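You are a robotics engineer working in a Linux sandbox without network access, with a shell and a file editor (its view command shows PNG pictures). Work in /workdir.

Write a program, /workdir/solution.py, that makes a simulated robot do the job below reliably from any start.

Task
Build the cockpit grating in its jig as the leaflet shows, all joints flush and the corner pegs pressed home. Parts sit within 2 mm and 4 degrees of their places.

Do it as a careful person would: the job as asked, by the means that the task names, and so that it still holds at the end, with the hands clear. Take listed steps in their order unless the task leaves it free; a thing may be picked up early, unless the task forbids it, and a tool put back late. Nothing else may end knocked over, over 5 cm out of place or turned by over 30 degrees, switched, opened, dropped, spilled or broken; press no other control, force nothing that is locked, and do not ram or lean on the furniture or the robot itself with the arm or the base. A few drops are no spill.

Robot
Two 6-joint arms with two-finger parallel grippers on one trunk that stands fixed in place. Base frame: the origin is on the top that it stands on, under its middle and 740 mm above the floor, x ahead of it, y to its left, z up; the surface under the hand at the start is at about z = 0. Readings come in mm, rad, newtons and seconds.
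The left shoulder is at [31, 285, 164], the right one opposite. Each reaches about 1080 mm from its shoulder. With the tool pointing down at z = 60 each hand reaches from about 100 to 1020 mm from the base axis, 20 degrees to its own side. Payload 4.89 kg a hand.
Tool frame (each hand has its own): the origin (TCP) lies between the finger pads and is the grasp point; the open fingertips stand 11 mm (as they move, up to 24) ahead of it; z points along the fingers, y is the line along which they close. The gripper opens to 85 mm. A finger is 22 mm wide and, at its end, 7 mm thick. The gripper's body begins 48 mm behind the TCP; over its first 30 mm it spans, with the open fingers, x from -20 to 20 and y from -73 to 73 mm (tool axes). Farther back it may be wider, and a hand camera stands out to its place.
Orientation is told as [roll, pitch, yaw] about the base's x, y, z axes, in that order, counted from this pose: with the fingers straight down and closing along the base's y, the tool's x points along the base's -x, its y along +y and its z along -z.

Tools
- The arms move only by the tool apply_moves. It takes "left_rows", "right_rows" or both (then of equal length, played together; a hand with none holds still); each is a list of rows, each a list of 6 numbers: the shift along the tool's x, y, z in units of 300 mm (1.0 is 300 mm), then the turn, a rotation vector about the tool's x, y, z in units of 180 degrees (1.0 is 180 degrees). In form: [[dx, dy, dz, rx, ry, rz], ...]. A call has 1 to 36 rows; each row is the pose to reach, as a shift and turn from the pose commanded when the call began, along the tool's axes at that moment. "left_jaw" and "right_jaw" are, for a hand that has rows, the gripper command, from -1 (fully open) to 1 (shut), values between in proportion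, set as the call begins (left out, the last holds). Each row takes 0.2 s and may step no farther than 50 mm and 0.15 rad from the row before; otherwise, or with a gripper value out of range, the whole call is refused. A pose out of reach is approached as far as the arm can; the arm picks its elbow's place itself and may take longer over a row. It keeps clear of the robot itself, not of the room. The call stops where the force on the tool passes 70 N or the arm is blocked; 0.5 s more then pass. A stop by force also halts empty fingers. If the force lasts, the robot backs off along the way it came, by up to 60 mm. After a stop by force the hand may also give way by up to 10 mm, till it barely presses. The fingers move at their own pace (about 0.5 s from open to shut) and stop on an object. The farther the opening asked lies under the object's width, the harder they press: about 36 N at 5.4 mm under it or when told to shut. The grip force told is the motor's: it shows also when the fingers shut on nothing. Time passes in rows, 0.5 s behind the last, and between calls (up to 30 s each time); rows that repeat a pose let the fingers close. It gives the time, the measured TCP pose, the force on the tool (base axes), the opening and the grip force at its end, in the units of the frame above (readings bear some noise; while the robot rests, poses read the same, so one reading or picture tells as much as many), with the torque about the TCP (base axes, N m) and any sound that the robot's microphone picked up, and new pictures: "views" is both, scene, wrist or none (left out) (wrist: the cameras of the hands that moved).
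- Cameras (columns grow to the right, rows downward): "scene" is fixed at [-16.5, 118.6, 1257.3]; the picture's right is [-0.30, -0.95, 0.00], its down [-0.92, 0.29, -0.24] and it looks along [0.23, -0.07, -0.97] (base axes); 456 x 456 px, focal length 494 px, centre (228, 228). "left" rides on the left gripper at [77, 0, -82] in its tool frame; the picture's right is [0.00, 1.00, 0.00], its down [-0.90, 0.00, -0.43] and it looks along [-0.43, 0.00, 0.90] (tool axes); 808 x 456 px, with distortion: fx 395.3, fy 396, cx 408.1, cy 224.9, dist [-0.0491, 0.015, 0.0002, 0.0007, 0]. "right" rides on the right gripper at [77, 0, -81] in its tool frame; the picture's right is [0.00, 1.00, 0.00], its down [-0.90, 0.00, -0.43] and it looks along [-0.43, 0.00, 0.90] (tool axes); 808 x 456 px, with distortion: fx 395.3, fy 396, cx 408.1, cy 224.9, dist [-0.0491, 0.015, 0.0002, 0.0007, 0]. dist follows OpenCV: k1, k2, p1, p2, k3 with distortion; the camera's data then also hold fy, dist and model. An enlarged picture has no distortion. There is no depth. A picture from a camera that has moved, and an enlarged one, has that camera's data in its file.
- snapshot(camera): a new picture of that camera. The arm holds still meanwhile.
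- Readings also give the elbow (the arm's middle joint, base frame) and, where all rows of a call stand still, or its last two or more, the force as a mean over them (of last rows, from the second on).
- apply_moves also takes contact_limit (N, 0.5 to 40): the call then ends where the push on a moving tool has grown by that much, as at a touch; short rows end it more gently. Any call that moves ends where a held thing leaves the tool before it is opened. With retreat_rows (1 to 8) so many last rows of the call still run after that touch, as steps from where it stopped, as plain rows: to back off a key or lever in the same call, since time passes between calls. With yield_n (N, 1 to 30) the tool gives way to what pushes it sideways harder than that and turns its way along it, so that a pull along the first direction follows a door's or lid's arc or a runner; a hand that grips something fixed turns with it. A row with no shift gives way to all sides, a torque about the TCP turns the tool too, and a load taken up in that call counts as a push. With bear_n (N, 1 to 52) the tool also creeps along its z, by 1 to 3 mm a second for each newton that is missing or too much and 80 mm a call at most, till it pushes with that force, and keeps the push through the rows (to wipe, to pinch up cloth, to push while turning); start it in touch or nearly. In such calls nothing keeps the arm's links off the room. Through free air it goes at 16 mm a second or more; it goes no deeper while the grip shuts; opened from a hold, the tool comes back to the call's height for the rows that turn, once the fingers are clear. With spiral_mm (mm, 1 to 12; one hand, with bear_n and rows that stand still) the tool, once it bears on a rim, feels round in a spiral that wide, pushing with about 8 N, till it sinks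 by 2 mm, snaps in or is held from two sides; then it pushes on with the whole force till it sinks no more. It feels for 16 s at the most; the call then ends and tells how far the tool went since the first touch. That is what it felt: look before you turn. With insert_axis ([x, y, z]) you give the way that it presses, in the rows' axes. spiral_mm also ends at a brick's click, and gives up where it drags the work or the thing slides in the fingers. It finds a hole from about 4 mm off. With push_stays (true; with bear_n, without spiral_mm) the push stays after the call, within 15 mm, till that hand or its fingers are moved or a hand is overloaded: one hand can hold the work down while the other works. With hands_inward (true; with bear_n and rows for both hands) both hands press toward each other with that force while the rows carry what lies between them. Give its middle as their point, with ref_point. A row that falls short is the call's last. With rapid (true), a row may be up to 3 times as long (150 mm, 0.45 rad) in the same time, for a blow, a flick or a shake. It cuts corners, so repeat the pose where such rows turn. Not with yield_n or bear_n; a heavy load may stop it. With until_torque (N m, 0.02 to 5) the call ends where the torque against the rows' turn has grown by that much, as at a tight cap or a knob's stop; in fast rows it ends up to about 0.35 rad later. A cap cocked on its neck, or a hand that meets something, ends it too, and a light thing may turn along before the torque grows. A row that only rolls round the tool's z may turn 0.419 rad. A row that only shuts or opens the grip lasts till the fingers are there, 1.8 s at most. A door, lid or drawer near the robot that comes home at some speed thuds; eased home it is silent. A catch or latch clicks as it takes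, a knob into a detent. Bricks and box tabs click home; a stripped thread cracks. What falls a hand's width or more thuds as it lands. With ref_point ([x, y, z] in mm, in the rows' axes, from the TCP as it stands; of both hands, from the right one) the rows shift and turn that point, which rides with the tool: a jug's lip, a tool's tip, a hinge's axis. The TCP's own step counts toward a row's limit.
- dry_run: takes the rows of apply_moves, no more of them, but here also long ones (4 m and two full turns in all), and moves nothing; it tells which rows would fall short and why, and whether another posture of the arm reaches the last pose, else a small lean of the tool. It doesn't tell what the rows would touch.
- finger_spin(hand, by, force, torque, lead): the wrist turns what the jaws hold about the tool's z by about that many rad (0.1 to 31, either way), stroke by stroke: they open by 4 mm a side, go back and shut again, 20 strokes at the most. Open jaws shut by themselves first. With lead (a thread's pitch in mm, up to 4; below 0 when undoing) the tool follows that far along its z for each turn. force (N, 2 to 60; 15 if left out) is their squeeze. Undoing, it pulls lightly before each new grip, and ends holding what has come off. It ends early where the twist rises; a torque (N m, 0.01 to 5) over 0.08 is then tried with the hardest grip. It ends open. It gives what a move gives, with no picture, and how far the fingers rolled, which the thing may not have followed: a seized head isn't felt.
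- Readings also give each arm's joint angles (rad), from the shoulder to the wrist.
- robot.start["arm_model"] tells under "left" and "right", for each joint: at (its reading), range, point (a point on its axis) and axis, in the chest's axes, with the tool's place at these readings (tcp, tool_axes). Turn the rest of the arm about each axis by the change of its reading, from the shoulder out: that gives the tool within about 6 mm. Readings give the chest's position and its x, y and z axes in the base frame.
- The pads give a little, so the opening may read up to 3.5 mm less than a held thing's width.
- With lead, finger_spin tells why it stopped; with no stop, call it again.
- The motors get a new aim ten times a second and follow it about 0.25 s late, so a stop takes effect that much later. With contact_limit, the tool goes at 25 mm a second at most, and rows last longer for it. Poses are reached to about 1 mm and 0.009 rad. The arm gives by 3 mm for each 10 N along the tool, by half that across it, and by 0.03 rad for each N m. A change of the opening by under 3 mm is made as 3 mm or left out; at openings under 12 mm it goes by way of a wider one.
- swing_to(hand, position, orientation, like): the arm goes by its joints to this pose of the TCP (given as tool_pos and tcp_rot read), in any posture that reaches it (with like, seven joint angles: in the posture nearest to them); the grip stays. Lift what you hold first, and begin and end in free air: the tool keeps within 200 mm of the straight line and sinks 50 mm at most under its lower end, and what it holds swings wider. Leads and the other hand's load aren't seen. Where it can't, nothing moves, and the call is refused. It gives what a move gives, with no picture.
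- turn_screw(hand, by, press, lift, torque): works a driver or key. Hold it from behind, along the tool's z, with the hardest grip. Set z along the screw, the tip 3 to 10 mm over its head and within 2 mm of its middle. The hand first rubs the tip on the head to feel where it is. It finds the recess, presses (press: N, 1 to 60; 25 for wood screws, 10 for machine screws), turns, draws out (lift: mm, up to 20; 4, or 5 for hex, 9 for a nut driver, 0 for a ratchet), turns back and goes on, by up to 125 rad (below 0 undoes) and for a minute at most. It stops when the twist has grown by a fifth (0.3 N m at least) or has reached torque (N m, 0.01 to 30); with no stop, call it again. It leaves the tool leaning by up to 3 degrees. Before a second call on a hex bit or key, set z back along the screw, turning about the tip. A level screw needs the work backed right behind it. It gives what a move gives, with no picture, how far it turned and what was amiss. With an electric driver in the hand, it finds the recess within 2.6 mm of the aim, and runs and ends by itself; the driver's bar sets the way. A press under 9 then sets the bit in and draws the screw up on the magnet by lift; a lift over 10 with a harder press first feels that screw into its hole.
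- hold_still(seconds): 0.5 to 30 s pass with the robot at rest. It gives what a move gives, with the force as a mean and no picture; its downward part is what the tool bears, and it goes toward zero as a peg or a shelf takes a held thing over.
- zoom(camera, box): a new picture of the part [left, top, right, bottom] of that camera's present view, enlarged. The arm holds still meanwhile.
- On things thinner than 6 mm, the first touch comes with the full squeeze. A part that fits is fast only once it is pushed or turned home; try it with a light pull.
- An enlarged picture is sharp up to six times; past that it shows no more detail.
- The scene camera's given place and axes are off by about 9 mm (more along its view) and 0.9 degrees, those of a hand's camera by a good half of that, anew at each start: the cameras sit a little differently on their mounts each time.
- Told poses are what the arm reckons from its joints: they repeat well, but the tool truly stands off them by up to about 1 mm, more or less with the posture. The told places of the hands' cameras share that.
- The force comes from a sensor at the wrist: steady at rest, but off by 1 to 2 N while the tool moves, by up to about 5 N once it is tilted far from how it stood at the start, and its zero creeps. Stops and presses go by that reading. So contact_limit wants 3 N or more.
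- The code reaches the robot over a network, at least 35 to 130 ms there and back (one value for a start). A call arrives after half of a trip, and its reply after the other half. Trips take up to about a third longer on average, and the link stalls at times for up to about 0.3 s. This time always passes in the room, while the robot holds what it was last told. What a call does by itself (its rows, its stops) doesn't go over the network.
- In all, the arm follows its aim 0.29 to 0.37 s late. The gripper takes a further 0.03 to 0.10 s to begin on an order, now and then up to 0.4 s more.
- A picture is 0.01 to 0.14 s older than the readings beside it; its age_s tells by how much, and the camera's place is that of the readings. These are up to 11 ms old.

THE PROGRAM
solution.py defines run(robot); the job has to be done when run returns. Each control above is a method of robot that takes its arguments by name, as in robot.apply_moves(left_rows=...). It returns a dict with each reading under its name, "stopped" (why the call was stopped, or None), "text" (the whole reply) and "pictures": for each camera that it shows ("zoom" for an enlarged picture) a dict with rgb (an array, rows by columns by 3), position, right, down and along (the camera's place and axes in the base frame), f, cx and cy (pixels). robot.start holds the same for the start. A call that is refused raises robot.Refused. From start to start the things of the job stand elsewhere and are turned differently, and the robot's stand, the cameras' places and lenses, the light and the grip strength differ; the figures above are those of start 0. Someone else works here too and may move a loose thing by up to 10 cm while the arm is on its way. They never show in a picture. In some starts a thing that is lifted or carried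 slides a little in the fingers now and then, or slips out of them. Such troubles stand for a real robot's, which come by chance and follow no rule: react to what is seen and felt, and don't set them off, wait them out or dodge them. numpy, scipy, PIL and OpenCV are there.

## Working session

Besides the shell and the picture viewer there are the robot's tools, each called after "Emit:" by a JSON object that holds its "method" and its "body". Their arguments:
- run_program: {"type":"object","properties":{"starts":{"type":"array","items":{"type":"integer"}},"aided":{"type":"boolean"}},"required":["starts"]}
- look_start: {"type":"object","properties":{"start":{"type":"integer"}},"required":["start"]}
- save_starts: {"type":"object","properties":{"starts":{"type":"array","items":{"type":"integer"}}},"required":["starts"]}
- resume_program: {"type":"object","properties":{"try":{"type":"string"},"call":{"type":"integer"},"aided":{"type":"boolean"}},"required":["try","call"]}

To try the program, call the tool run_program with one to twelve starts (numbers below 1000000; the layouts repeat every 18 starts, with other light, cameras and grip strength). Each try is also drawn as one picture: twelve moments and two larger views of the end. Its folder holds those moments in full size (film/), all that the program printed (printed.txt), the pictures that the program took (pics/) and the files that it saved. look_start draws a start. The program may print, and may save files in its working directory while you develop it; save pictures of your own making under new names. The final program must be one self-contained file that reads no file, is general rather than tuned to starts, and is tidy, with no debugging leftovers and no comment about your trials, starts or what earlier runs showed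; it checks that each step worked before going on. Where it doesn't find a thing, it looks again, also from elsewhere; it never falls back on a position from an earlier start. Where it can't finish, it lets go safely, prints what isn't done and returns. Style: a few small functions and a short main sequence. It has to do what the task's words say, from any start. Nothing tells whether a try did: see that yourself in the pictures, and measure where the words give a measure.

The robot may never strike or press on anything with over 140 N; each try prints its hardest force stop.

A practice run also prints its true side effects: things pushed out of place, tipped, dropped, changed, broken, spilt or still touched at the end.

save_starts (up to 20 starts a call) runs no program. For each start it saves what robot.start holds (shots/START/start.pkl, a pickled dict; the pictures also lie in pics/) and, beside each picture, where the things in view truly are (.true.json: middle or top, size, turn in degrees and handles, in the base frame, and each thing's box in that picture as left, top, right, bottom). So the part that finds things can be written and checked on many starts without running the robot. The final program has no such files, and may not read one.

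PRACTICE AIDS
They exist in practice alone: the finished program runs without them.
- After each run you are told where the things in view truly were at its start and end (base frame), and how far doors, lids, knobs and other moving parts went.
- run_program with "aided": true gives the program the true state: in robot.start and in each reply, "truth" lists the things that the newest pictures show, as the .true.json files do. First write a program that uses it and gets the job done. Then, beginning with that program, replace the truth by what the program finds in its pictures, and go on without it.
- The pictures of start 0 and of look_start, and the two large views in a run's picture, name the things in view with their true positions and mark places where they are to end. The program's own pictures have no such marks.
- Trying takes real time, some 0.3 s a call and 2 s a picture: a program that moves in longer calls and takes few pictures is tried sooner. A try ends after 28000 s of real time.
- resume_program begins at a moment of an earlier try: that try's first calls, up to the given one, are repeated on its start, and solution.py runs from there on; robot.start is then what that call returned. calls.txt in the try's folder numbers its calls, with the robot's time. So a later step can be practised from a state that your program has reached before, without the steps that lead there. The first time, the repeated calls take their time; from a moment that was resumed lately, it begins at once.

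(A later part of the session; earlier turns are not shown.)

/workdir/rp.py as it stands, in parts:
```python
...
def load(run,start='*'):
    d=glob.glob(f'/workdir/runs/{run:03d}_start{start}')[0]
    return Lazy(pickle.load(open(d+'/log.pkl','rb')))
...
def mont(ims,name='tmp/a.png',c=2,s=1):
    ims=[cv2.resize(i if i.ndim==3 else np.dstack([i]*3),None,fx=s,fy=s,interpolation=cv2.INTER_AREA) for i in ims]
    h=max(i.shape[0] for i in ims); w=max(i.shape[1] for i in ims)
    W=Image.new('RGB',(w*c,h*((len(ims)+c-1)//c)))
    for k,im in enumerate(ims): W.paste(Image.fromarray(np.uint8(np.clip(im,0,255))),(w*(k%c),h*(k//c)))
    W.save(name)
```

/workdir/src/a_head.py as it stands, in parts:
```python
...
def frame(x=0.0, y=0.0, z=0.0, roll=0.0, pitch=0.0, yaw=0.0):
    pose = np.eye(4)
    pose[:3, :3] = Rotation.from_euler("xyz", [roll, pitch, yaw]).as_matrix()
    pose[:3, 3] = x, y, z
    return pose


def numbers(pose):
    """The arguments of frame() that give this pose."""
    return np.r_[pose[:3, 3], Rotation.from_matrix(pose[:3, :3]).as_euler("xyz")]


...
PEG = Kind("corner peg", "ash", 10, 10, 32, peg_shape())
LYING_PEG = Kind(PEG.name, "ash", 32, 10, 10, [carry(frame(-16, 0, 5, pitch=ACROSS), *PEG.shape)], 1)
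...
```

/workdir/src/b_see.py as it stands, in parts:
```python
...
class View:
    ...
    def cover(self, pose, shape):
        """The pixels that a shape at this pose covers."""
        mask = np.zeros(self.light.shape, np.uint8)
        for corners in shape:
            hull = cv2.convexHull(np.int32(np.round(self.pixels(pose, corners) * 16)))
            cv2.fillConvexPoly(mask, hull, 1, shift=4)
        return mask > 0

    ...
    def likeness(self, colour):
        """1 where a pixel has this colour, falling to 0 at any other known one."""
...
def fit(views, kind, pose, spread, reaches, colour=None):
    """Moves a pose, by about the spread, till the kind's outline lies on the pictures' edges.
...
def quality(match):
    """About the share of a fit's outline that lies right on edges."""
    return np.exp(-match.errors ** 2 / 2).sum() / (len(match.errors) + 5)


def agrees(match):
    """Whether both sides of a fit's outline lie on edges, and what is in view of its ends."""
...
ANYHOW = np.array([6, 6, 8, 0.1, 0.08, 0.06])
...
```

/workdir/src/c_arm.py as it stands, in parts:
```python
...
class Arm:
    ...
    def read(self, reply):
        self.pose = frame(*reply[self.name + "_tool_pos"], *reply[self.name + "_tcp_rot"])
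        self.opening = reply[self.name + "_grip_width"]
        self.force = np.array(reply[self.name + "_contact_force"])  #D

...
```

Emit:
{"method": "run_program", "body": {"starts": [320,321,322,323,324,325]}}

```text
start 320: the program ran to its end; ended at 4086 s after 2371 calls; force stops 0; side effects: none; picture: runs/054_start320/film.png
truly, at the start (base frame, mm): long frame rail middle [319.0, 267.0, 10.0], turned -3.0 degrees; long frame rail middle [343.0, 330.0, 10.0], turned 0.0 degrees; long batten middle [412.0, 370.0, 10.0], turned 0.0 degrees; long batten middle [480.0, 409.0, 10.0], turned 179.0 degrees; long batten middle [419.0, 562.0, 10.0], turned 0.0 degrees; short frame rail middle [530.0, 186.0, 10.0], turned 95.0 degrees; short frame rail middle [177.0, 50.0, 10.0], turned -160.0 degrees; short batten middle [331.0, -129.0, 10.0], turned 9.0 degrees; ash batten middle [271.0, -265.0, 10.0], turned 28.0 degrees; short batten middle [459.0, -234.0, 10.0], turned -89.0 degrees; ash batten middle [309.0, -356.0, 10.0], turned 1.0 degrees; short batten middle [366.0, -409.0, 10.0], turned 1.0 degrees; corner peg middle [404.0, -236.0, 5.0], turned 67.0 degrees; corner peg middle [537.0, -7.0, 5.0], turned 111.0 degrees; corner peg middle [467.0, -474.0, 5.0], turned -159.0 degrees; corner peg middle [312.0, -459.0, 5.0], turned 33.0 degrees
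truly, at the end (base frame, mm): long frame rail middle [310.0, 50.0, 25.0], turned -90.0 degrees; long frame rail middle [480.0, 50.0, 25.0], turned -90.0 degrees; long batten middle [355.0, 50.0, 25.0], turned 90.0 degrees; long batten middle [435.0, 50.0, 25.0], turned 90.0 degrees; long batten middle [395.0, 50.0, 25.0], turned 90.0 degrees; short frame rail middle [395.0, 175.0, 25.0], turned 180.0 degrees; short frame rail middle [396.0, -75.0, 25.0], turned -180.0 degrees; short batten middle [395.0, -30.0, 25.0], turned 0.0 degrees; ash batten middle [395.0, 90.0, 25.0], turned 180.0 degrees; short batten middle [395.0, 130.0, 25.0], turned 0.0 degrees; ash batten middle [395.0, 10.0, 25.0], turned 0.0 degrees; short batten middle [395.0, 50.0, 25.0], turned 0.0 degrees; corner peg middle [480.0, 175.0, 33.0], turned -167.0 degrees; corner peg middle [310.0, 175.0, 33.0], turned 90.0 degrees; corner peg middle [481.0, -75.0, 33.0], turned -167.0 degrees; corner peg middle [501.0, -115.0, 13.0], turned -125.0 degrees
corner peg: test drop
corner peg: test drop
corner peg: test drop
corner peg: the fingers did not close on it
corner peg: it is no longer where it was seen
corner peg: it is no longer where it was seen
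corner peg: it is no longer where it was seen
corner peg: it is no longer where it was seen
corner peg: it is no longer where it was seen
corner peg: the fingers find no room beside it
corner peg: it is no longer where it was seen
corner peg: it is no longer where it was seen
corner peg: the fingers find no room beside it
corner peg: it is no longer where it was seen
corner peg: it is no longer where it was seen
corner peg: it is no longer where it was seen
corner peg: it is no longer where it was seen
corner peg: it is no longer where it was seen
corner peg: it is no longer where it was seen
corner peg: it is no longer where it was seen
Stopped, as the corner peg can't be set in its place. Not built in: corner peg.
real 1738 pics 503

start 321: the program ran to its end; ended at 1823 s after 992 calls; force stops 0; side effects: none; picture: runs/054_start321/film.png
truly, at the start (base frame, mm): long frame rail middle [376.0, 203.0, 10.0], turned -4.0 degrees; long frame rail middle [325.0, 272.0, 10.0], turned -4.0 degrees; long batten middle [333.0, 334.0, 10.0], turned -180.0 degrees; long batten middle [370.0, 371.0, 10.0], turned 0.0 degrees; long batten middle [355.0, 512.0, 10.0], turned 132.0 degrees; short frame rail middle [192.0, 18.0, 10.0], turned -69.0 degrees; short frame rail middle [255.0, -178.0, 10.0], turned 0.0 degrees; short batten middle [264.0, -225.0, 10.0], turned 4.0 degrees; ash batten middle [336.0, -294.0, 10.0], turned 11.0 degrees; short batten middle [330.0, -350.0, 10.0], turned 0.0 degrees; ash batten middle [293.0, -415.0, 10.0], turned 2.0 degrees; short batten middle [384.0, -554.0, 10.0], turned -10.0 degrees; corner peg middle [555.0, -13.0, 5.0], turned 45.0 degrees; corner peg middle [557.0, -223.0, 5.0], turned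 -39.0 degrees; corner peg middle [528.0, -137.0, 5.0], turned -61.0 degrees; corner peg middle [548.0, -323.0, 5.0], turned -132.0 degrees
truly, at the end (base frame, mm): long frame rail middle [480.0, 0.0, 25.0], turned -90.0 degrees; long frame rail middle [310.0, 0.0, 25.0], turned -90.0 degrees; long batten middle [395.0, 0.0, 25.0], turned 90.0 degrees; long batten middle [355.0, 0.0, 25.0], turned -90.0 degrees; long batten middle [435.0, 0.0, 25.0], turned 90.0 degrees; short frame rail middle [396.0, -125.0, 25.0], turned 0.0 degrees; short frame rail middle [395.0, 125.0, 25.0], turned 0.0 degrees; short batten middle [395.0, 0.0, 25.0], turned 0.0 degrees; ash batten middle [395.0, -40.0, 25.0], turned 0.0 degrees; short batten middle [395.0, 80.0, 25.0], turned 0.0 degrees; ash batten middle [395.0, 40.0, 25.0], turned 0.0 degrees; short batten middle [395.0, -80.0, 25.0], turned 0.0 degrees; corner peg middle [480.0, 125.0, 33.0], turned -83.0 degrees; corner peg middle [311.0, 125.0, 33.0], turned -59.0 degrees; corner peg middle [481.0, -125.0, 33.0], turned -35.0 degrees; corner peg middle [310.0, -125.0, 33.0], turned -60.0 degrees
short batten: it is no longer where it was seen
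corner peg: test drop
corner peg: test drop
corner peg: test drop
corner peg: the fingers find no room beside it
corner peg: test put back
The grating is built.
real 774 pics 147

start 322: the program ran to its end; ended at 1750 s after 997 calls; force stops 0; side effects: none; picture: runs/054_start322/film.png
truly, at the start (base frame, mm): long frame rail middle [340.0, 192.0, 10.0], turned 7.0 degrees; long frame rail middle [297.0, 272.0, 10.0], turned -3.0 degrees; long batten middle [445.0, 357.0, 10.0], turned 9.0 degrees; long batten middle [387.0, 467.0, 10.0], turned 4.0 degrees; long batten middle [387.0, 419.0, 10.0], turned 0.0 degrees; short frame rail middle [224.0, 44.0, 10.0], turned -78.0 degrees; short frame rail middle [331.0, -192.0, 10.0], turned -10.0 degrees; short batten middle [352.0, -283.0, 10.0], turned 5.0 degrees; ash batten middle [133.0, -191.0, 10.0], turned -74.0 degrees; short batten middle [474.0, -502.0, 10.0], turned 46.0 degrees; ash batten middle [425.0, -391.0, 10.0], turned 178.0 degrees; short batten middle [272.0, -463.0, 10.0], turned 79.0 degrees; corner peg middle [425.0, -344.0, 5.0], turned -40.0 degrees; corner peg middle [314.0, -325.0, 5.0], turned -90.0 degrees; corner peg middle [556.0, -163.0, 5.0], turned 68.0 degrees; corner peg middle [537.0, -213.0, 5.0], turned -27.0 degrees
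truly, at the end (base frame, mm): long frame rail middle [480.0, 0.0, 25.0], turned 90.0 degrees; long frame rail middle [310.0, 0.0, 25.0], turned -90.0 degrees; long batten middle [435.0, 0.0, 25.0], turned 90.0 degrees; long batten middle [395.0, 0.0, 25.0], turned 90.0 degrees; long batten middle [355.0, 0.0, 25.0], turned 90.0 degrees; short frame rail middle [396.0, -125.0, 25.0], turned 0.0 degrees; short frame rail middle [395.0, 125.0, 25.0], turned 0.0 degrees; short batten middle [395.0, -80.0, 25.0], turned 0.0 degrees; ash batten middle [395.0, -40.0, 25.0], turned 0.0 degrees; short batten middle [395.0, 80.0, 25.0], turned 0.0 degrees; ash batten middle [395.0, 40.0, 25.0], turned -180.0 degrees; short batten middle [395.0, 0.0, 25.0], turned 0.0 degrees; corner peg middle [481.0, 125.0, 33.0], turned -172.0 degrees; corner peg middle [311.0, 125.0, 33.0], turned -169.0 degrees; corner peg middle [310.0, -125.0, 33.0], turned -117.0 degrees; corner peg middle [481.0, -125.0, 33.0], turned 33.0 degrees
long frame rail: it is no longer where it was seen
long frame rail: the left arm was held up: stopped in row 5 (left hand): the held thing left the tool; the commanded pose is now the measured one
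corner peg: the left arm was held up: stopped in row 16 (left hand): the held thing left the tool; the commanded pose is now the measured one
corner peg: test drop
corner peg: the left arm was held up: stopped in row 10 (left hand): the held thing left the tool; the commanded pose is now the measured one
corner peg: test put back
The grating is built.
real 746 pics 156

start 323: the program ran to its end; ended at 1766 s after 940 calls; force stops 0; side effects: none; picture: runs/054_start323/film.png
truly, at the start (base frame, mm): long frame rail middle [228.0, 39.0, 10.0], turned 3.0 degrees; long frame rail middle [375.0, 111.0, 10.0], turned 1.0 degrees; long batten middle [320.0, 184.0, 10.0], turned -5.0 degrees; long batten middle [391.0, 346.0, 10.0], turned 20.0 degrees; long batten middle [290.0, 251.0, 10.0], turned -1.0 degrees; short frame rail middle [161.0, -215.0, 10.0], turned -62.0 degrees; short frame rail middle [336.0, -339.0, 10.0], turned 8.0 degrees; short batten middle [343.0, -401.0, 10.0], turned -6.0 degrees; ash batten middle [309.0, -453.0, 10.0], turned 3.0 degrees; short batten middle [318.0, -504.0, 10.0], turned 3.0 degrees; ash batten middle [231.0, -569.0, 10.0], turned -13.0 degrees; short batten middle [307.0, -691.0, 10.0], turned -136.0 degrees; corner peg middle [262.0, -208.0, 5.0], turned 154.0 degrees; corner peg middle [542.0, -365.0, 5.0], turned 99.0 degrees; corner peg middle [557.0, -510.0, 5.0], turned -123.0 degrees; corner peg middle [659.0, -376.0, 5.0], turned 154.0 degrees
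truly, at the end (base frame, mm): long frame rail middle [480.0, -150.0, 25.0], turned 90.0 degrees; long frame rail middle [310.0, -150.0, 25.0], turned 90.0 degrees; long batten middle [435.0, -150.0, 25.0], turned -90.0 degrees; long batten middle [395.0, -150.0, 25.0], turned 90.0 degrees; long batten middle [355.0, -150.0, 25.0], turned 90.0 degrees; short frame rail middle [396.0, -275.0, 25.0], turned 0.0 degrees; short frame rail middle [395.0, -25.0, 25.0], turned 0.0 degrees; short batten middle [395.0, -150.0, 25.0], turned 0.0 degrees; ash batten middle [395.0, -190.0, 25.0], turned -180.0 degrees; short batten middle [395.0, -70.0, 25.0], turned 0.0 degrees; ash batten middle [395.0, -110.0, 25.0], turned 180.0 degrees; short batten middle [395.0, -230.0, 25.0], turned -180.0 degrees; corner peg middle [310.0, -25.0, 33.0], turned 61.0 degrees; corner peg middle [481.0, -275.0, 33.0], turned 94.0 degrees; corner peg middle [480.0, -25.0, 33.0], turned 19.0 degrees; corner peg middle [311.0, -275.0, 33.0], turned -127.0 degrees
short batten: the right arm was held up: stopped in row 5 (right hand): the held thing left the tool; the commanded pose is now the measured one
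corner peg: test drop
corner peg: test drop
corner peg: test drop
corner peg: test put back
The grating is built.
real 718 pics 142

start 324: the program ran to its end; ended at 1806 s after 951 calls; force stops 0; side effects: none; picture: runs/054_start324/film.png
truly, at the start (base frame, mm): long frame rail middle [436.0, 243.0, 10.0], turned -1.0 degrees; long frame rail middle [424.0, 316.0, 10.0], turned 177.0 degrees; long batten middle [334.0, 369.0, 10.0], turned 2.0 degrees; long batten middle [365.0, 440.0, 10.0], turned 5.0 degrees; short frame rail middle [217.0, 53.0, 10.0], turned -89.0 degrees; short frame rail middle [336.0, -141.0, 10.0], turned -3.0 degrees; short batten middle [551.0, -37.0, 10.0], turned 87.0 degrees; ash batten middle [327.0, -219.0, 10.0], turned 17.0 degrees; short batten middle [96.0, -146.0, 10.0], turned 53.0 degrees; ash batten middle [259.0, -442.0, 10.0], turned 39.0 degrees; short batten middle [449.0, -441.0, 10.0], turned 37.0 degrees; corner peg middle [341.0, -296.0, 5.0], turned 104.0 degrees; corner peg middle [589.0, -209.0, 5.0], turned 51.0 degrees; corner peg middle [632.0, -248.0, 5.0], turned -88.0 degrees; corner peg middle [625.0, -289.0, 5.0], turned -132.0 degrees; leaflet middle [699.0, 74.0, 133.0], turned -93.0 degrees
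truly, at the end (base frame, mm): long frame rail middle [310.0, 50.0, 25.0], turned -90.0 degrees; long frame rail middle [480.0, 50.0, 25.0], turned 90.0 degrees; long batten middle [355.0, 50.0, 25.0], turned -90.0 degrees; long batten middle [395.0, 50.0, 25.0], turned -90.0 degrees; long batten middle [435.0, 50.0, 25.0], turned 90.0 degrees; short frame rail middle [396.0, -75.0, 25.0], turned 180.0 degrees; short frame rail middle [396.0, 175.0, 25.0], turned 0.0 degrees; short batten middle [395.0, -30.0, 25.0], turned 0.0 degrees; ash batten middle [395.0, 90.0, 25.0], turned 0.0 degrees; short batten middle [395.0, 50.0, 25.0], turned 0.0 degrees; ash batten middle [395.0, 10.0, 25.0], turned 0.0 degrees; short batten middle [395.0, 130.0, 25.0], turned 0.0 degrees; corner peg middle [480.0, -75.0, 33.0], turned -144.0 degrees; corner peg middle [310.0, 175.0, 33.0], turned 12.0 degrees; corner peg middle [310.0, -74.0, 33.0], turned -79.0 degrees; corner peg middle [481.0, 175.0, 33.0], turned -143.0 degrees
short frame rail: the left arm was held up: stopped in row 4 (left hand): the held thing left the tool; the commanded pose is now the measured one
short batten: it is no longer where it was seen
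corner peg: test drop
corner peg: test drop
corner peg: test drop
corner peg: test put back
The grating is built.
real 740 pics 145

start 325: the program ran to its end; ended at 1868 s after 1046 calls; force stops 0; side effects: none; picture: runs/054_start325/film.png
truly, at the start (base frame, mm): long frame rail middle [349.0, 318.0, 10.0], turned 174.0 degrees; long frame rail middle [434.0, 381.0, 10.0], turned 179.0 degrees; long batten middle [391.0, 459.0, 10.0], turned 4.0 degrees; long batten middle [400.0, 590.0, 10.0], turned 173.0 degrees; long batten middle [407.0, 512.0, 10.0], turned 3.0 degrees; short frame rail middle [236.0, 94.0, 10.0], turned -100.0 degrees; short frame rail middle [374.0, -83.0, 10.0], turned 8.0 degrees; short batten middle [270.0, -162.0, 10.0], turned 2.0 degrees; ash batten middle [330.0, -203.0, 10.0], turned 0.0 degrees; short batten middle [353.0, -253.0, 10.0], turned 0.0 degrees; ash batten middle [287.0, -293.0, 10.0], turned -1.0 degrees; short batten middle [468.0, -423.0, 10.0], turned 82.0 degrees; corner peg middle [138.0, -84.0, 5.0], turned 86.0 degrees; corner peg middle [601.0, -254.0, 5.0], turned 27.0 degrees; corner peg middle [386.0, -402.0, 5.0], turned 106.0 degrees; corner peg middle [573.0, -193.0, 5.0], turned -50.0 degrees
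truly, at the end (base frame, mm): long frame rail middle [480.0, 100.0, 25.0], turned 90.0 degrees; long frame rail middle [310.0, 100.0, 25.0], turned 90.0 degrees; long batten middle [355.0, 100.0, 25.0], turned 90.0 degrees; long batten middle [435.0, 100.0, 25.0], turned 90.0 degrees; long batten middle [395.0, 100.0, 25.0], turned 90.0 degrees; short frame rail middle [396.0, -25.0, 25.0], turned 180.0 degrees; short frame rail middle [396.0, 225.0, 25.0], turned 0.0 degrees; short batten middle [395.0, 180.0, 25.0], turned 0.0 degrees; ash batten middle [395.0, 140.0, 25.0], turned 0.0 degrees; short batten middle [395.0, 100.0, 25.0], turned 0.0 degrees; ash batten middle [395.0, 60.0, 25.0], turned 0.0 degrees; short batten middle [395.0, 20.0, 25.0], turned 0.0 degrees; corner peg middle [481.0, -25.0, 33.0], turned -8.0 degrees; corner peg middle [310.0, 226.0, 33.0], turned -164.0 degrees; corner peg middle [327.0, 147.0, 51.0], turned -79.0 degrees; corner peg middle [480.0, 225.0, 33.0], turned -77.0 degrees
corner peg: test drop
corner peg: test drop
corner peg: test drop
Stopped, as no further corner peg is to be seen. Not built in: corner peg.
real 827 pics 163
```

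```bash
cd /workdir && awk '/^corner/{f=1} f' runs/054_start320/dbg.txt | grep -E "^corner|DROP|TROUBLE|stub|plan|spare|home|hover|sunk|True" | cut -c1-150 | sed -n '22,75p'
```

```text
 hover [ 0.8  0.  -1.5  0.   0.   0.7] 0.89 True 105
 sunk [-0.5  0.6 -0.1  0.1  0.  -0.3]
DROP -184 -113 [ 507. -134.]
TROUBLE test drop 107 ['time: 1219.2', 'time: 1213.6']
 examine 110 0 [494.9 -71.9  -1.    4.8   3.3  40.1] 0.6 True
 examine 110 1 [537.2  -7.1  -0.8  -0.2  -0.4  21. ] 0.87 True
 spare (array([-370]), array([265]))
 plan right [537.1  -7.    0.    0.    0.   21. ] [0. 0. 0.] doubt 0.0 slot [394.6 265.   24.8   0.    0.    0. ]
 hover [ 1.3 -0.2 -1.8  0.   0.   0.2] 0.88 True 121
 sunk [-0.  -0.1 -0.4  0.1 -0.   0.1]
 examine 125 1 [392.4 264.   -0.1  -0.1   0.3  -0.1] 0.88 True
 plan left [392.4 264.    0.    0.    0.   -0.1] [-11.   0.   0.] doubt 0.0 slot [ 394.6 -164.5   99.8   -0.   -45.   -90. ]
 hover [ 0.9  0.6 -1.3  0.   0.   0.2] 0.89 True 127
 sunk [-0.2  0.6 -0.4 -0.2 -0.  -0.1]
 inhand [-1.5 -0.4 -1.   0.  -0.4  0. ] 0.79 True 20 129
 home [ 1.018  0.537 -5.8  ] [-1.1 -6.2 23.3] True
corner peg [-125.  -85.]
 examine 130 1 [ 466.9 -474.8   -0.1   -0.7   -2.2  -67.8] 0.87 True
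 plan right [ 466.8 -474.6    0.     0.     0.   -67.8] [-11.   0.   0.] doubt 0.0 slot [ 394.8 -216.    99.8    0.   -45.    90. ]
 hover [ 1.   0.2 -1.5  0.   0.  -0.7] 0.88 True 132
 sunk [-0.4 -0.4 -0.1  0.  -0.1 -0. ]
DROP 3 73 [321.  54.]
TROUBLE test drop 134 ['time: 1510.6', 'time: 1504.2']
 stub 134 [310.1  53.8  34.8   0.    0.  179.9] 121 0.94
 spare (array([-375]), array([265]))
 plan right [310.1  53.8  34.8   0.    0.   -0.1] [0. 0. 0.] doubt 0.0 slot [394.6 265.   25.1   0.    0.    0. ]
 hover [ 1.7  2.  -0.3  0.   0.  -0.2] 0.35 False 145
 sunk [ 0.5 -0.1  0.3 -0.1 -0.1  0. ]
TROUBLE the fingers did not close on it 146 ['time: 1536.7', 'time: 1573.2']
 examine 149 1 [515.   17.5  -0.9  -0.1   0.6 -90.8] 0.74 True
 spare (array([-370]), array([265]))
 plan right [515.   17.5   0.    0.    0.   89.2] [ 0.   0.  -1.6] doubt 0.0 slot [394.6 256.   24.8   0.    0.  -90. ]
 hover [ 0.2 -2.4 -0.4  0.   0.   0.6] 0.74 False 159
 sunk [ 0.4  0.1 -0.2  0.1 -0.1  0. ]
 examine 163 1 [394.7 268.1   0.1  -0.1  -0.3   0.3] 0.88 True
 plan left [394.6 268.1   0.    0.    0.    0.3] [-11.   0.   0.] doubt 0.0 slot [ 394.6 -164.5   99.8   -0.   -45.   -90. ]
 hover [ 0.5  0.4 -1.7  0.   0.  -0.1] 0.89 True 165
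 sunk [-0.2  0.3 -0.5  0.  -0.1 -0.1]
 inhand [-1.4  0.2 -1.1  0.  -0.6 -0. ] 0.76 True 19 167
 home [ 1.343  0.561 -6.187] [-1.7  1.  20.2] True
corner peg [-125.   85.]
 examine 168 0 [496.2 -65.6   5.1  -0.2   4.7 -39.7] 0.62 True
 examine 168 1 [447.8  77.9  14.8  -0.1  -0.   81.5] 0.56 True
 examine 171 1 [438.5  21.8 -17.9   0.3  -1.4  83.5] 0.45 True
 examine 171 0 [495.4 -69.4  -8.6  -4.    1.8 -40. ] 0.61 True
 examine 174 1 [ 500.2 -112.9    5.6   -0.1    5.6  -64.5] 0.63 True
 examine 174 1 [496.3   2.4   2.8   0.5   1.1 -88.3] 0.69 True
 spare (array([-370]), array([265]))
 plan right [496.3   2.3   0.    0.    0.   91.8] [ 7.8  0.  -0.5] doubt 53.44 slot [386.8 269.5  24.8   0.    0.  150. ]
 hover [-0.  -0.5  0.   0.   0.  -1.4] 0.2 False 185
TROUBLE it is no longer where it was seen 186 ['time: 1872.8', 'time: 1895.5']
 examine 189 0 [497.1 -64.7  12.2  -4.2  -1.3 -40. ] 0.66 True
 examine 189 0 [495.2 125.   -3.8   6.   -2.1  59.8] 0.73 True
 spare (array([-375]), array([265]))
```

```bash
cd /workdir && cat > t1.py <<'E'
from rp import *
V=load(54,320)
ims=[V[i].rgb for i in (110,111,174,175,189,191)]
mont(ims,c=2)
E
python3 t1.py
```

```text
(no output)
```

View /workdir/tmp/a.png

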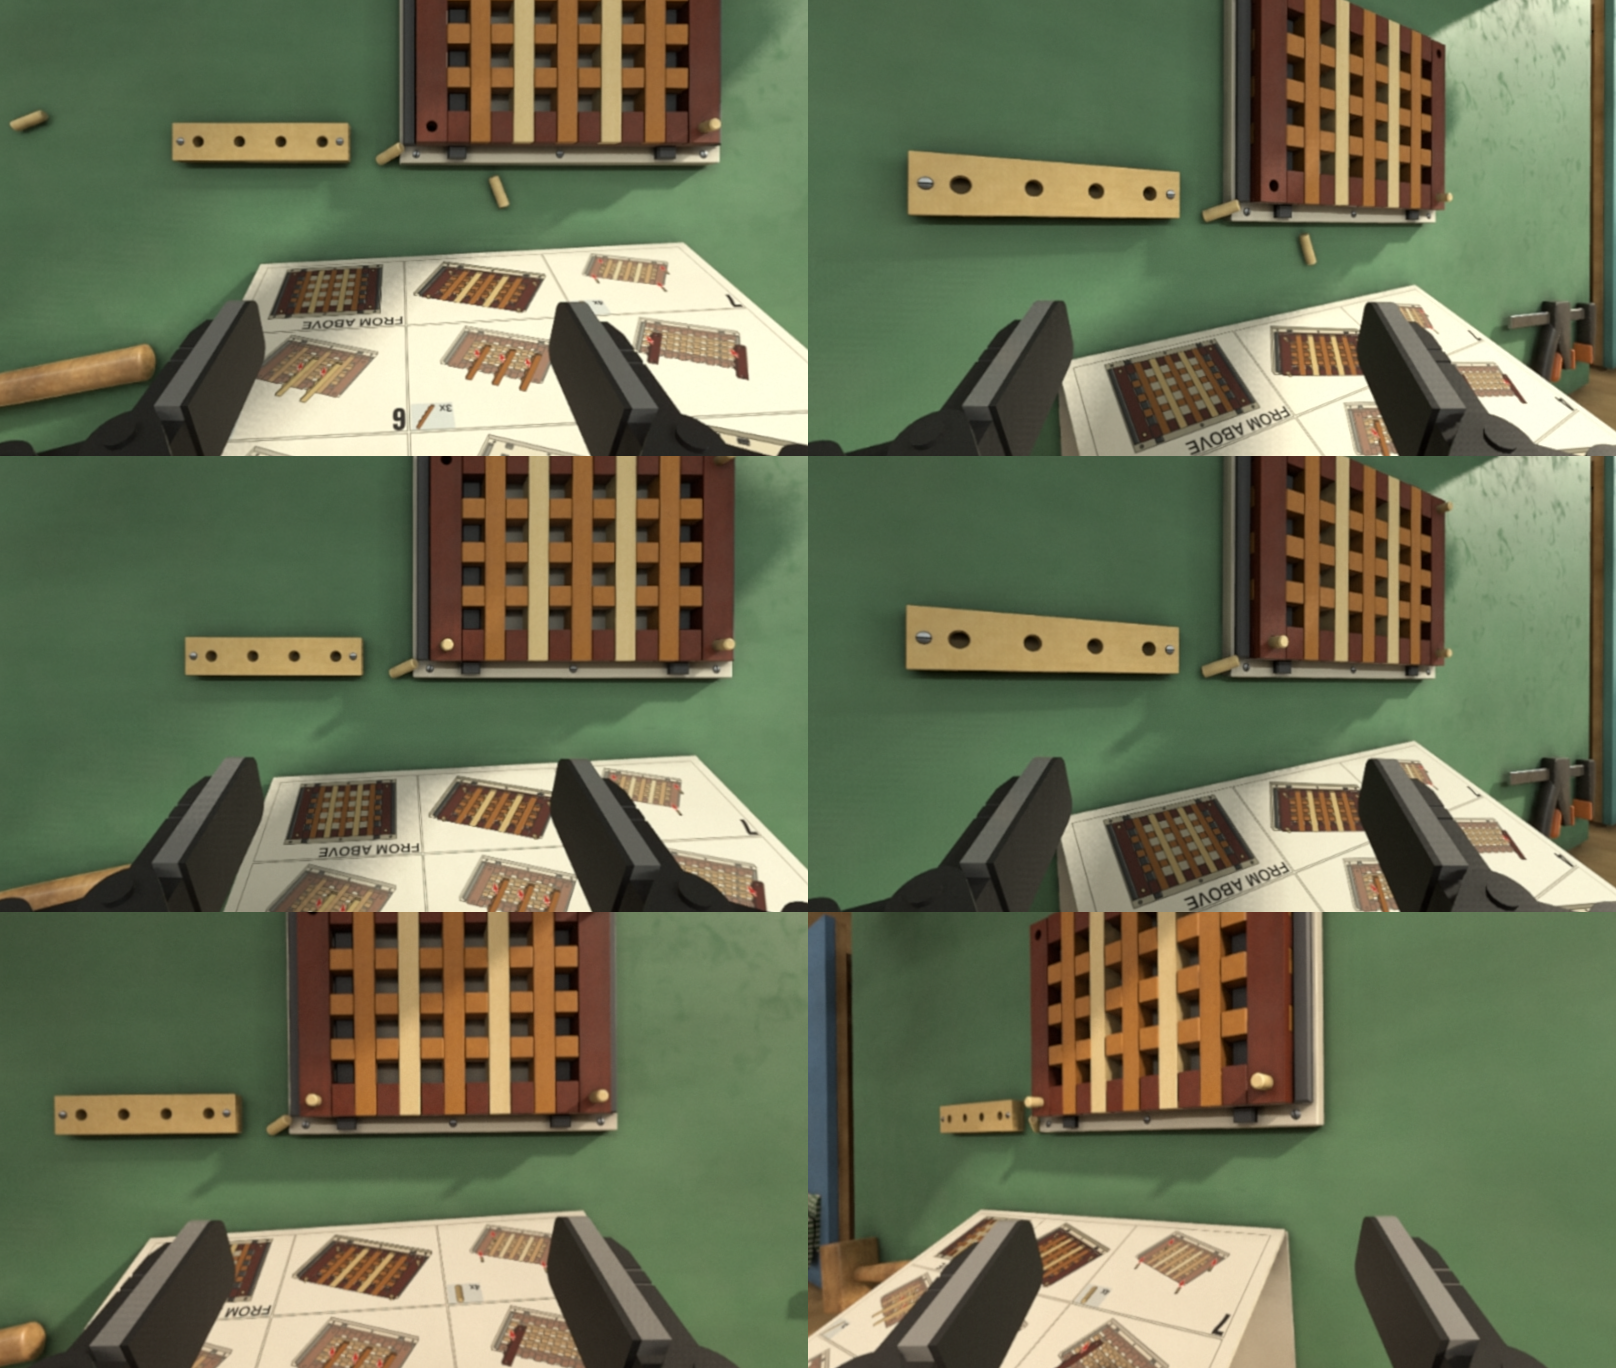

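```bash
cd /workdir && cat > t1.py <<'E'
from rp import *
import re,sys
run,start=int(sys.argv[1]),sys.argv[2]
V=load(run,start)
L=open(f'runs/{run:03d}_start{start}/dbg.txt').read().split('corner peg',1)[1].split('\n')
used={}
out=[]
for l in L:
    m=re.match(r' examine (\d+) (\d) \[(.*)\] ([\d.]+) (\w+)',l)
    if not m: continue
    no=int(m[1]); k=used[no]=used.get(no,0)+1
    if 'confirm' not in V.L[no+k]['who'] and 'look_at' not in V.L[no+k]['who']: continue
    p=np.array(m[3].split(),float)
    top,side=V[no],V[no+k]
    g=frame(*p[:3],yaw=np.radians(p[5]))
    res=[]
    for sp in (ANYHOW,np.array([6,6,8,0.1,0.4,0.3])):
        b=max((fit([top,side],f,g,sp,(12,8,4,2)) for f in (LYING_PEG,PEG)),key=quality)
        col=[np.median(v.likeness('ash')[v.cover(b.pose,b.kind.shape)]) if v.cover(b.pose,b.kind.shape).any() else 0 for v in (top,side)]
        res.append((b.kind.roll,*numbers(b.pose)[:3].round(),round(numbers(b.pose)[4]*57),round(quality(b),2),agrees(b),round(float(min(col)),2)))
    out.append((start,no,res))
pickle.dump(out,open(f'tmp/col{run}_{start}.pkl','wb'))
E
for a in "54 320" "54 325" "54 321" "54 322" "53 303" "53 304" "53 305" "53 318" "53 310"; do python3 t1.py $a 2>&1 | tail -1; done
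cat > t2.py <<'E'
import pickle,glob,numpy as np
R=[r for f in sorted(glob.glob('tmp/col5*.pkl')) for r in pickle.load(open(f,'rb'))]
print(len(R))
hi=[r for r in R if r[2][0][5]>0.8]
print('true: n',len(hi),'colour min',sorted(r[2][1][7] for r in hi)[:6],'wide q',sorted(float(r[2][1][5]) for r in hi)[:6],'wide pitch',sorted(abs(r[2][1][4]) for r in hi)[-5:])
for r in R:
    a,b=r[2]
    if a[5]<=0.8 and b[6] and b[5]>0.66: print(r[0],r[1],'|',a[5],'|',*[float(x) for x in b])
E
python3 t2.py | head -90
```

```text
303
true: n 100 colour min [0.78, 0.79, 0.79, 0.8, 0.8, 0.8] wide q [0.81, 0.82, 0.82, 0.83, 0.83, 0.83] wide pitch [6, 6, 6, 8, 8]
303 117 | 0.64 | 1.0 631.0 118.0 20.0 1.0 0.71 1.0 0.72
303 391 | 0.72 | 0.0 627.0 98.0 43.0 21.0 0.73 1.0 0.72
303 408 | 0.74 | 1.0 496.0 78.0 -3.0 21.0 0.72 1.0 0.59
303 423 | 0.58 | 1.0 642.0 -10.0 59.0 -32.0 0.67 1.0 0.53
303 433 | 0.7 | 1.0 720.0 -749.0 -5.0 8.0 0.74 1.0 0.4
303 454 | 0.67 | 0.0 626.0 98.0 45.0 20.0 0.72 1.0 0.74
303 471 | 0.46 | 0.0 628.0 12.0 39.0 44.0 0.7 1.0 0.72
303 471 | 0.68 | 1.0 497.0 79.0 6.0 21.0 0.68 1.0 0.59
303 517 | 0.47 | 1.0 643.0 -2.0 12.0 -40.0 0.67 1.0 0.79
303 517 | 0.73 | 1.0 628.0 107.0 35.0 7.0 0.75 1.0 0.7
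303 568 | 0.71 | 1.0 628.0 109.0 31.0 15.0 0.69 1.0 0.7
303 571 | 0.78 | 1.0 498.0 -17.0 13.0 -5.0 0.77 1.0 0.6
303 586 | 0.41 | 1.0 643.0 -8.0 56.0 -45.0 0.69 1.0 0.75
303 611 | 0.71 | 1.0 628.0 107.0 35.0 8.0 0.76 1.0 0.69
303 660 | 0.71 | 1.0 738.0 498.0 16.0 0.0 0.71 1.0 0.45
303 673 | 0.71 | 1.0 631.0 117.0 20.0 7.0 0.68 1.0 0.71
303 682 | 0.69 | 1.0 628.0 108.0 35.0 10.0 0.73 1.0 0.71
303 696 | 0.72 | 1.0 498.0 74.0 18.0 8.0 0.74 1.0 0.6
303 716 | 0.45 | 1.0 630.0 -133.0 26.0 -49.0 0.69 1.0 0.71
303 734 | 0.69 | 0.0 687.0 638.0 -0.0 -50.0 0.7 1.0 0.52
303 739 | 0.69 | 0.0 626.0 97.0 46.0 20.0 0.75 1.0 0.75
303 753 | 0.75 | 1.0 498.0 -72.0 14.0 -7.0 0.72 1.0 0.62
303 768 | 0.73 | 1.0 631.0 116.0 21.0 6.0 0.7 1.0 0.71
304 655 | 0.61 | 1.0 642.0 -153.0 29.0 -37.0 0.72 1.0 0.66
320 149 | 0.74 | 1.0 515.0 18.0 -1.0 0.0 0.75 1.0 0.73
320 171 | 0.65 | 0.0 495.0 -70.0 -10.0 6.0 0.67 1.0 0.5
320 174 | 0.68 | 0.0 506.0 -123.0 -1.0 -36.0 0.71 1.0 0.89
320 189 | 0.65 | 0.0 497.0 -63.0 16.0 7.0 0.67 1.0 0.34
320 189 | 0.7 | 0.0 495.0 125.0 -4.0 0.0 0.7 1.0 0.6
320 207 | 0.67 | 0.0 496.0 -30.0 6.0 -3.0 0.67 1.0 0.48
320 222 | 0.69 | 0.0 496.0 114.0 4.0 -7.0 0.72 1.0 0.64
320 237 | 0.52 | 0.0 321.0 63.0 8.0 29.0 0.67 1.0 0.45
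320 245 | 0.68 | 0.0 505.0 -127.0 9.0 13.0 0.7 1.0 0.91
320 259 | 0.69 | 0.0 496.0 58.0 8.0 -12.0 0.76 1.0 0.57
320 274 | 0.67 | 0.0 496.0 169.0 -8.0 1.0 0.69 1.0 0.52
320 277 | 0.69 | 0.0 495.0 -72.0 -8.0 0.0 0.7 1.0 0.46
320 291 | 0.71 | 0.0 496.0 63.0 2.0 -2.0 0.68 1.0 0.58
320 291 | 0.66 | 1.0 499.0 -112.0 10.0 40.0 0.79 1.0 0.87
320 294 | 0.75 | 0.0 496.0 174.0 -0.0 7.0 0.77 1.0 0.48
320 312 | 0.6 | 0.0 496.0 -74.0 -7.0 17.0 0.67 1.0 0.47
320 312 | 0.74 | 0.0 497.0 57.0 10.0 -13.0 0.78 1.0 0.59
320 327 | 0.7 | 0.0 497.0 -66.0 12.0 -3.0 0.7 1.0 0.38
320 330 | 0.71 | 0.0 496.0 173.0 -4.0 10.0 0.67 1.0 0.45
320 345 | 0.71 | 0.0 496.0 63.0 -10.0 -7.0 0.71 1.0 0.56
320 362 | 0.66 | 0.0 496.0 -70.0 -0.0 -5.0 0.67 1.0 0.46
320 382 | 0.68 | 1.0 500.0 -112.0 9.0 38.0 0.76 1.0 0.87
320 385 | 0.68 | 1.0 496.0 3.0 -11.0 11.0 0.72 1.0 0.62
320 400 | 0.39 | 1.0 500.0 -113.0 7.0 42.0 0.79 1.0 0.87
320 411 | 0.73 | 0.0 506.0 -124.0 2.0 -31.0 0.73 1.0 0.9
320 424 | 0.67 | 1.0 499.0 -112.0 9.0 40.0 0.79 1.0 0.88
320 427 | 0.56 | 1.0 500.0 -112.0 10.0 41.0 0.78 1.0 0.86
320 436 | 0.66 | 1.0 728.0 -552.0 11.0 9.0 0.67 1.0 0.55
320 451 | 0.65 | 1.0 500.0 -112.0 9.0 42.0 0.77 1.0 0.88
320 454 | 0.57 | 1.0 500.0 -112.0 9.0 41.0 0.78 1.0 0.87
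320 454 | 0.7 | 0.0 496.0 127.0 0.0 -3.0 0.69 1.0 0.62
320 469 | 0.78 | 1.0 496.0 63.0 4.0 -38.0 0.77 1.0 0.6
320 469 | 0.66 | 0.0 496.0 -18.0 -8.0 -6.0 0.69 1.0 0.48
320 472 | 0.69 | 0.0 496.0 -73.0 -1.0 4.0 0.69 1.0 0.42
320 487 | 0.59 | 1.0 499.0 -112.0 9.0 41.0 0.78 1.0 0.87
320 490 | 0.73 | 0.0 496.0 174.0 1.0 7.0 0.75 1.0 0.49
321 134 | 0.65 | 1.0 498.0 -75.0 17.0 2.0 0.67 1.0 0.59
321 134 | 0.8 | 1.0 480.0 -183.0 -0.0 1.0 0.8 1.0 0.9
```

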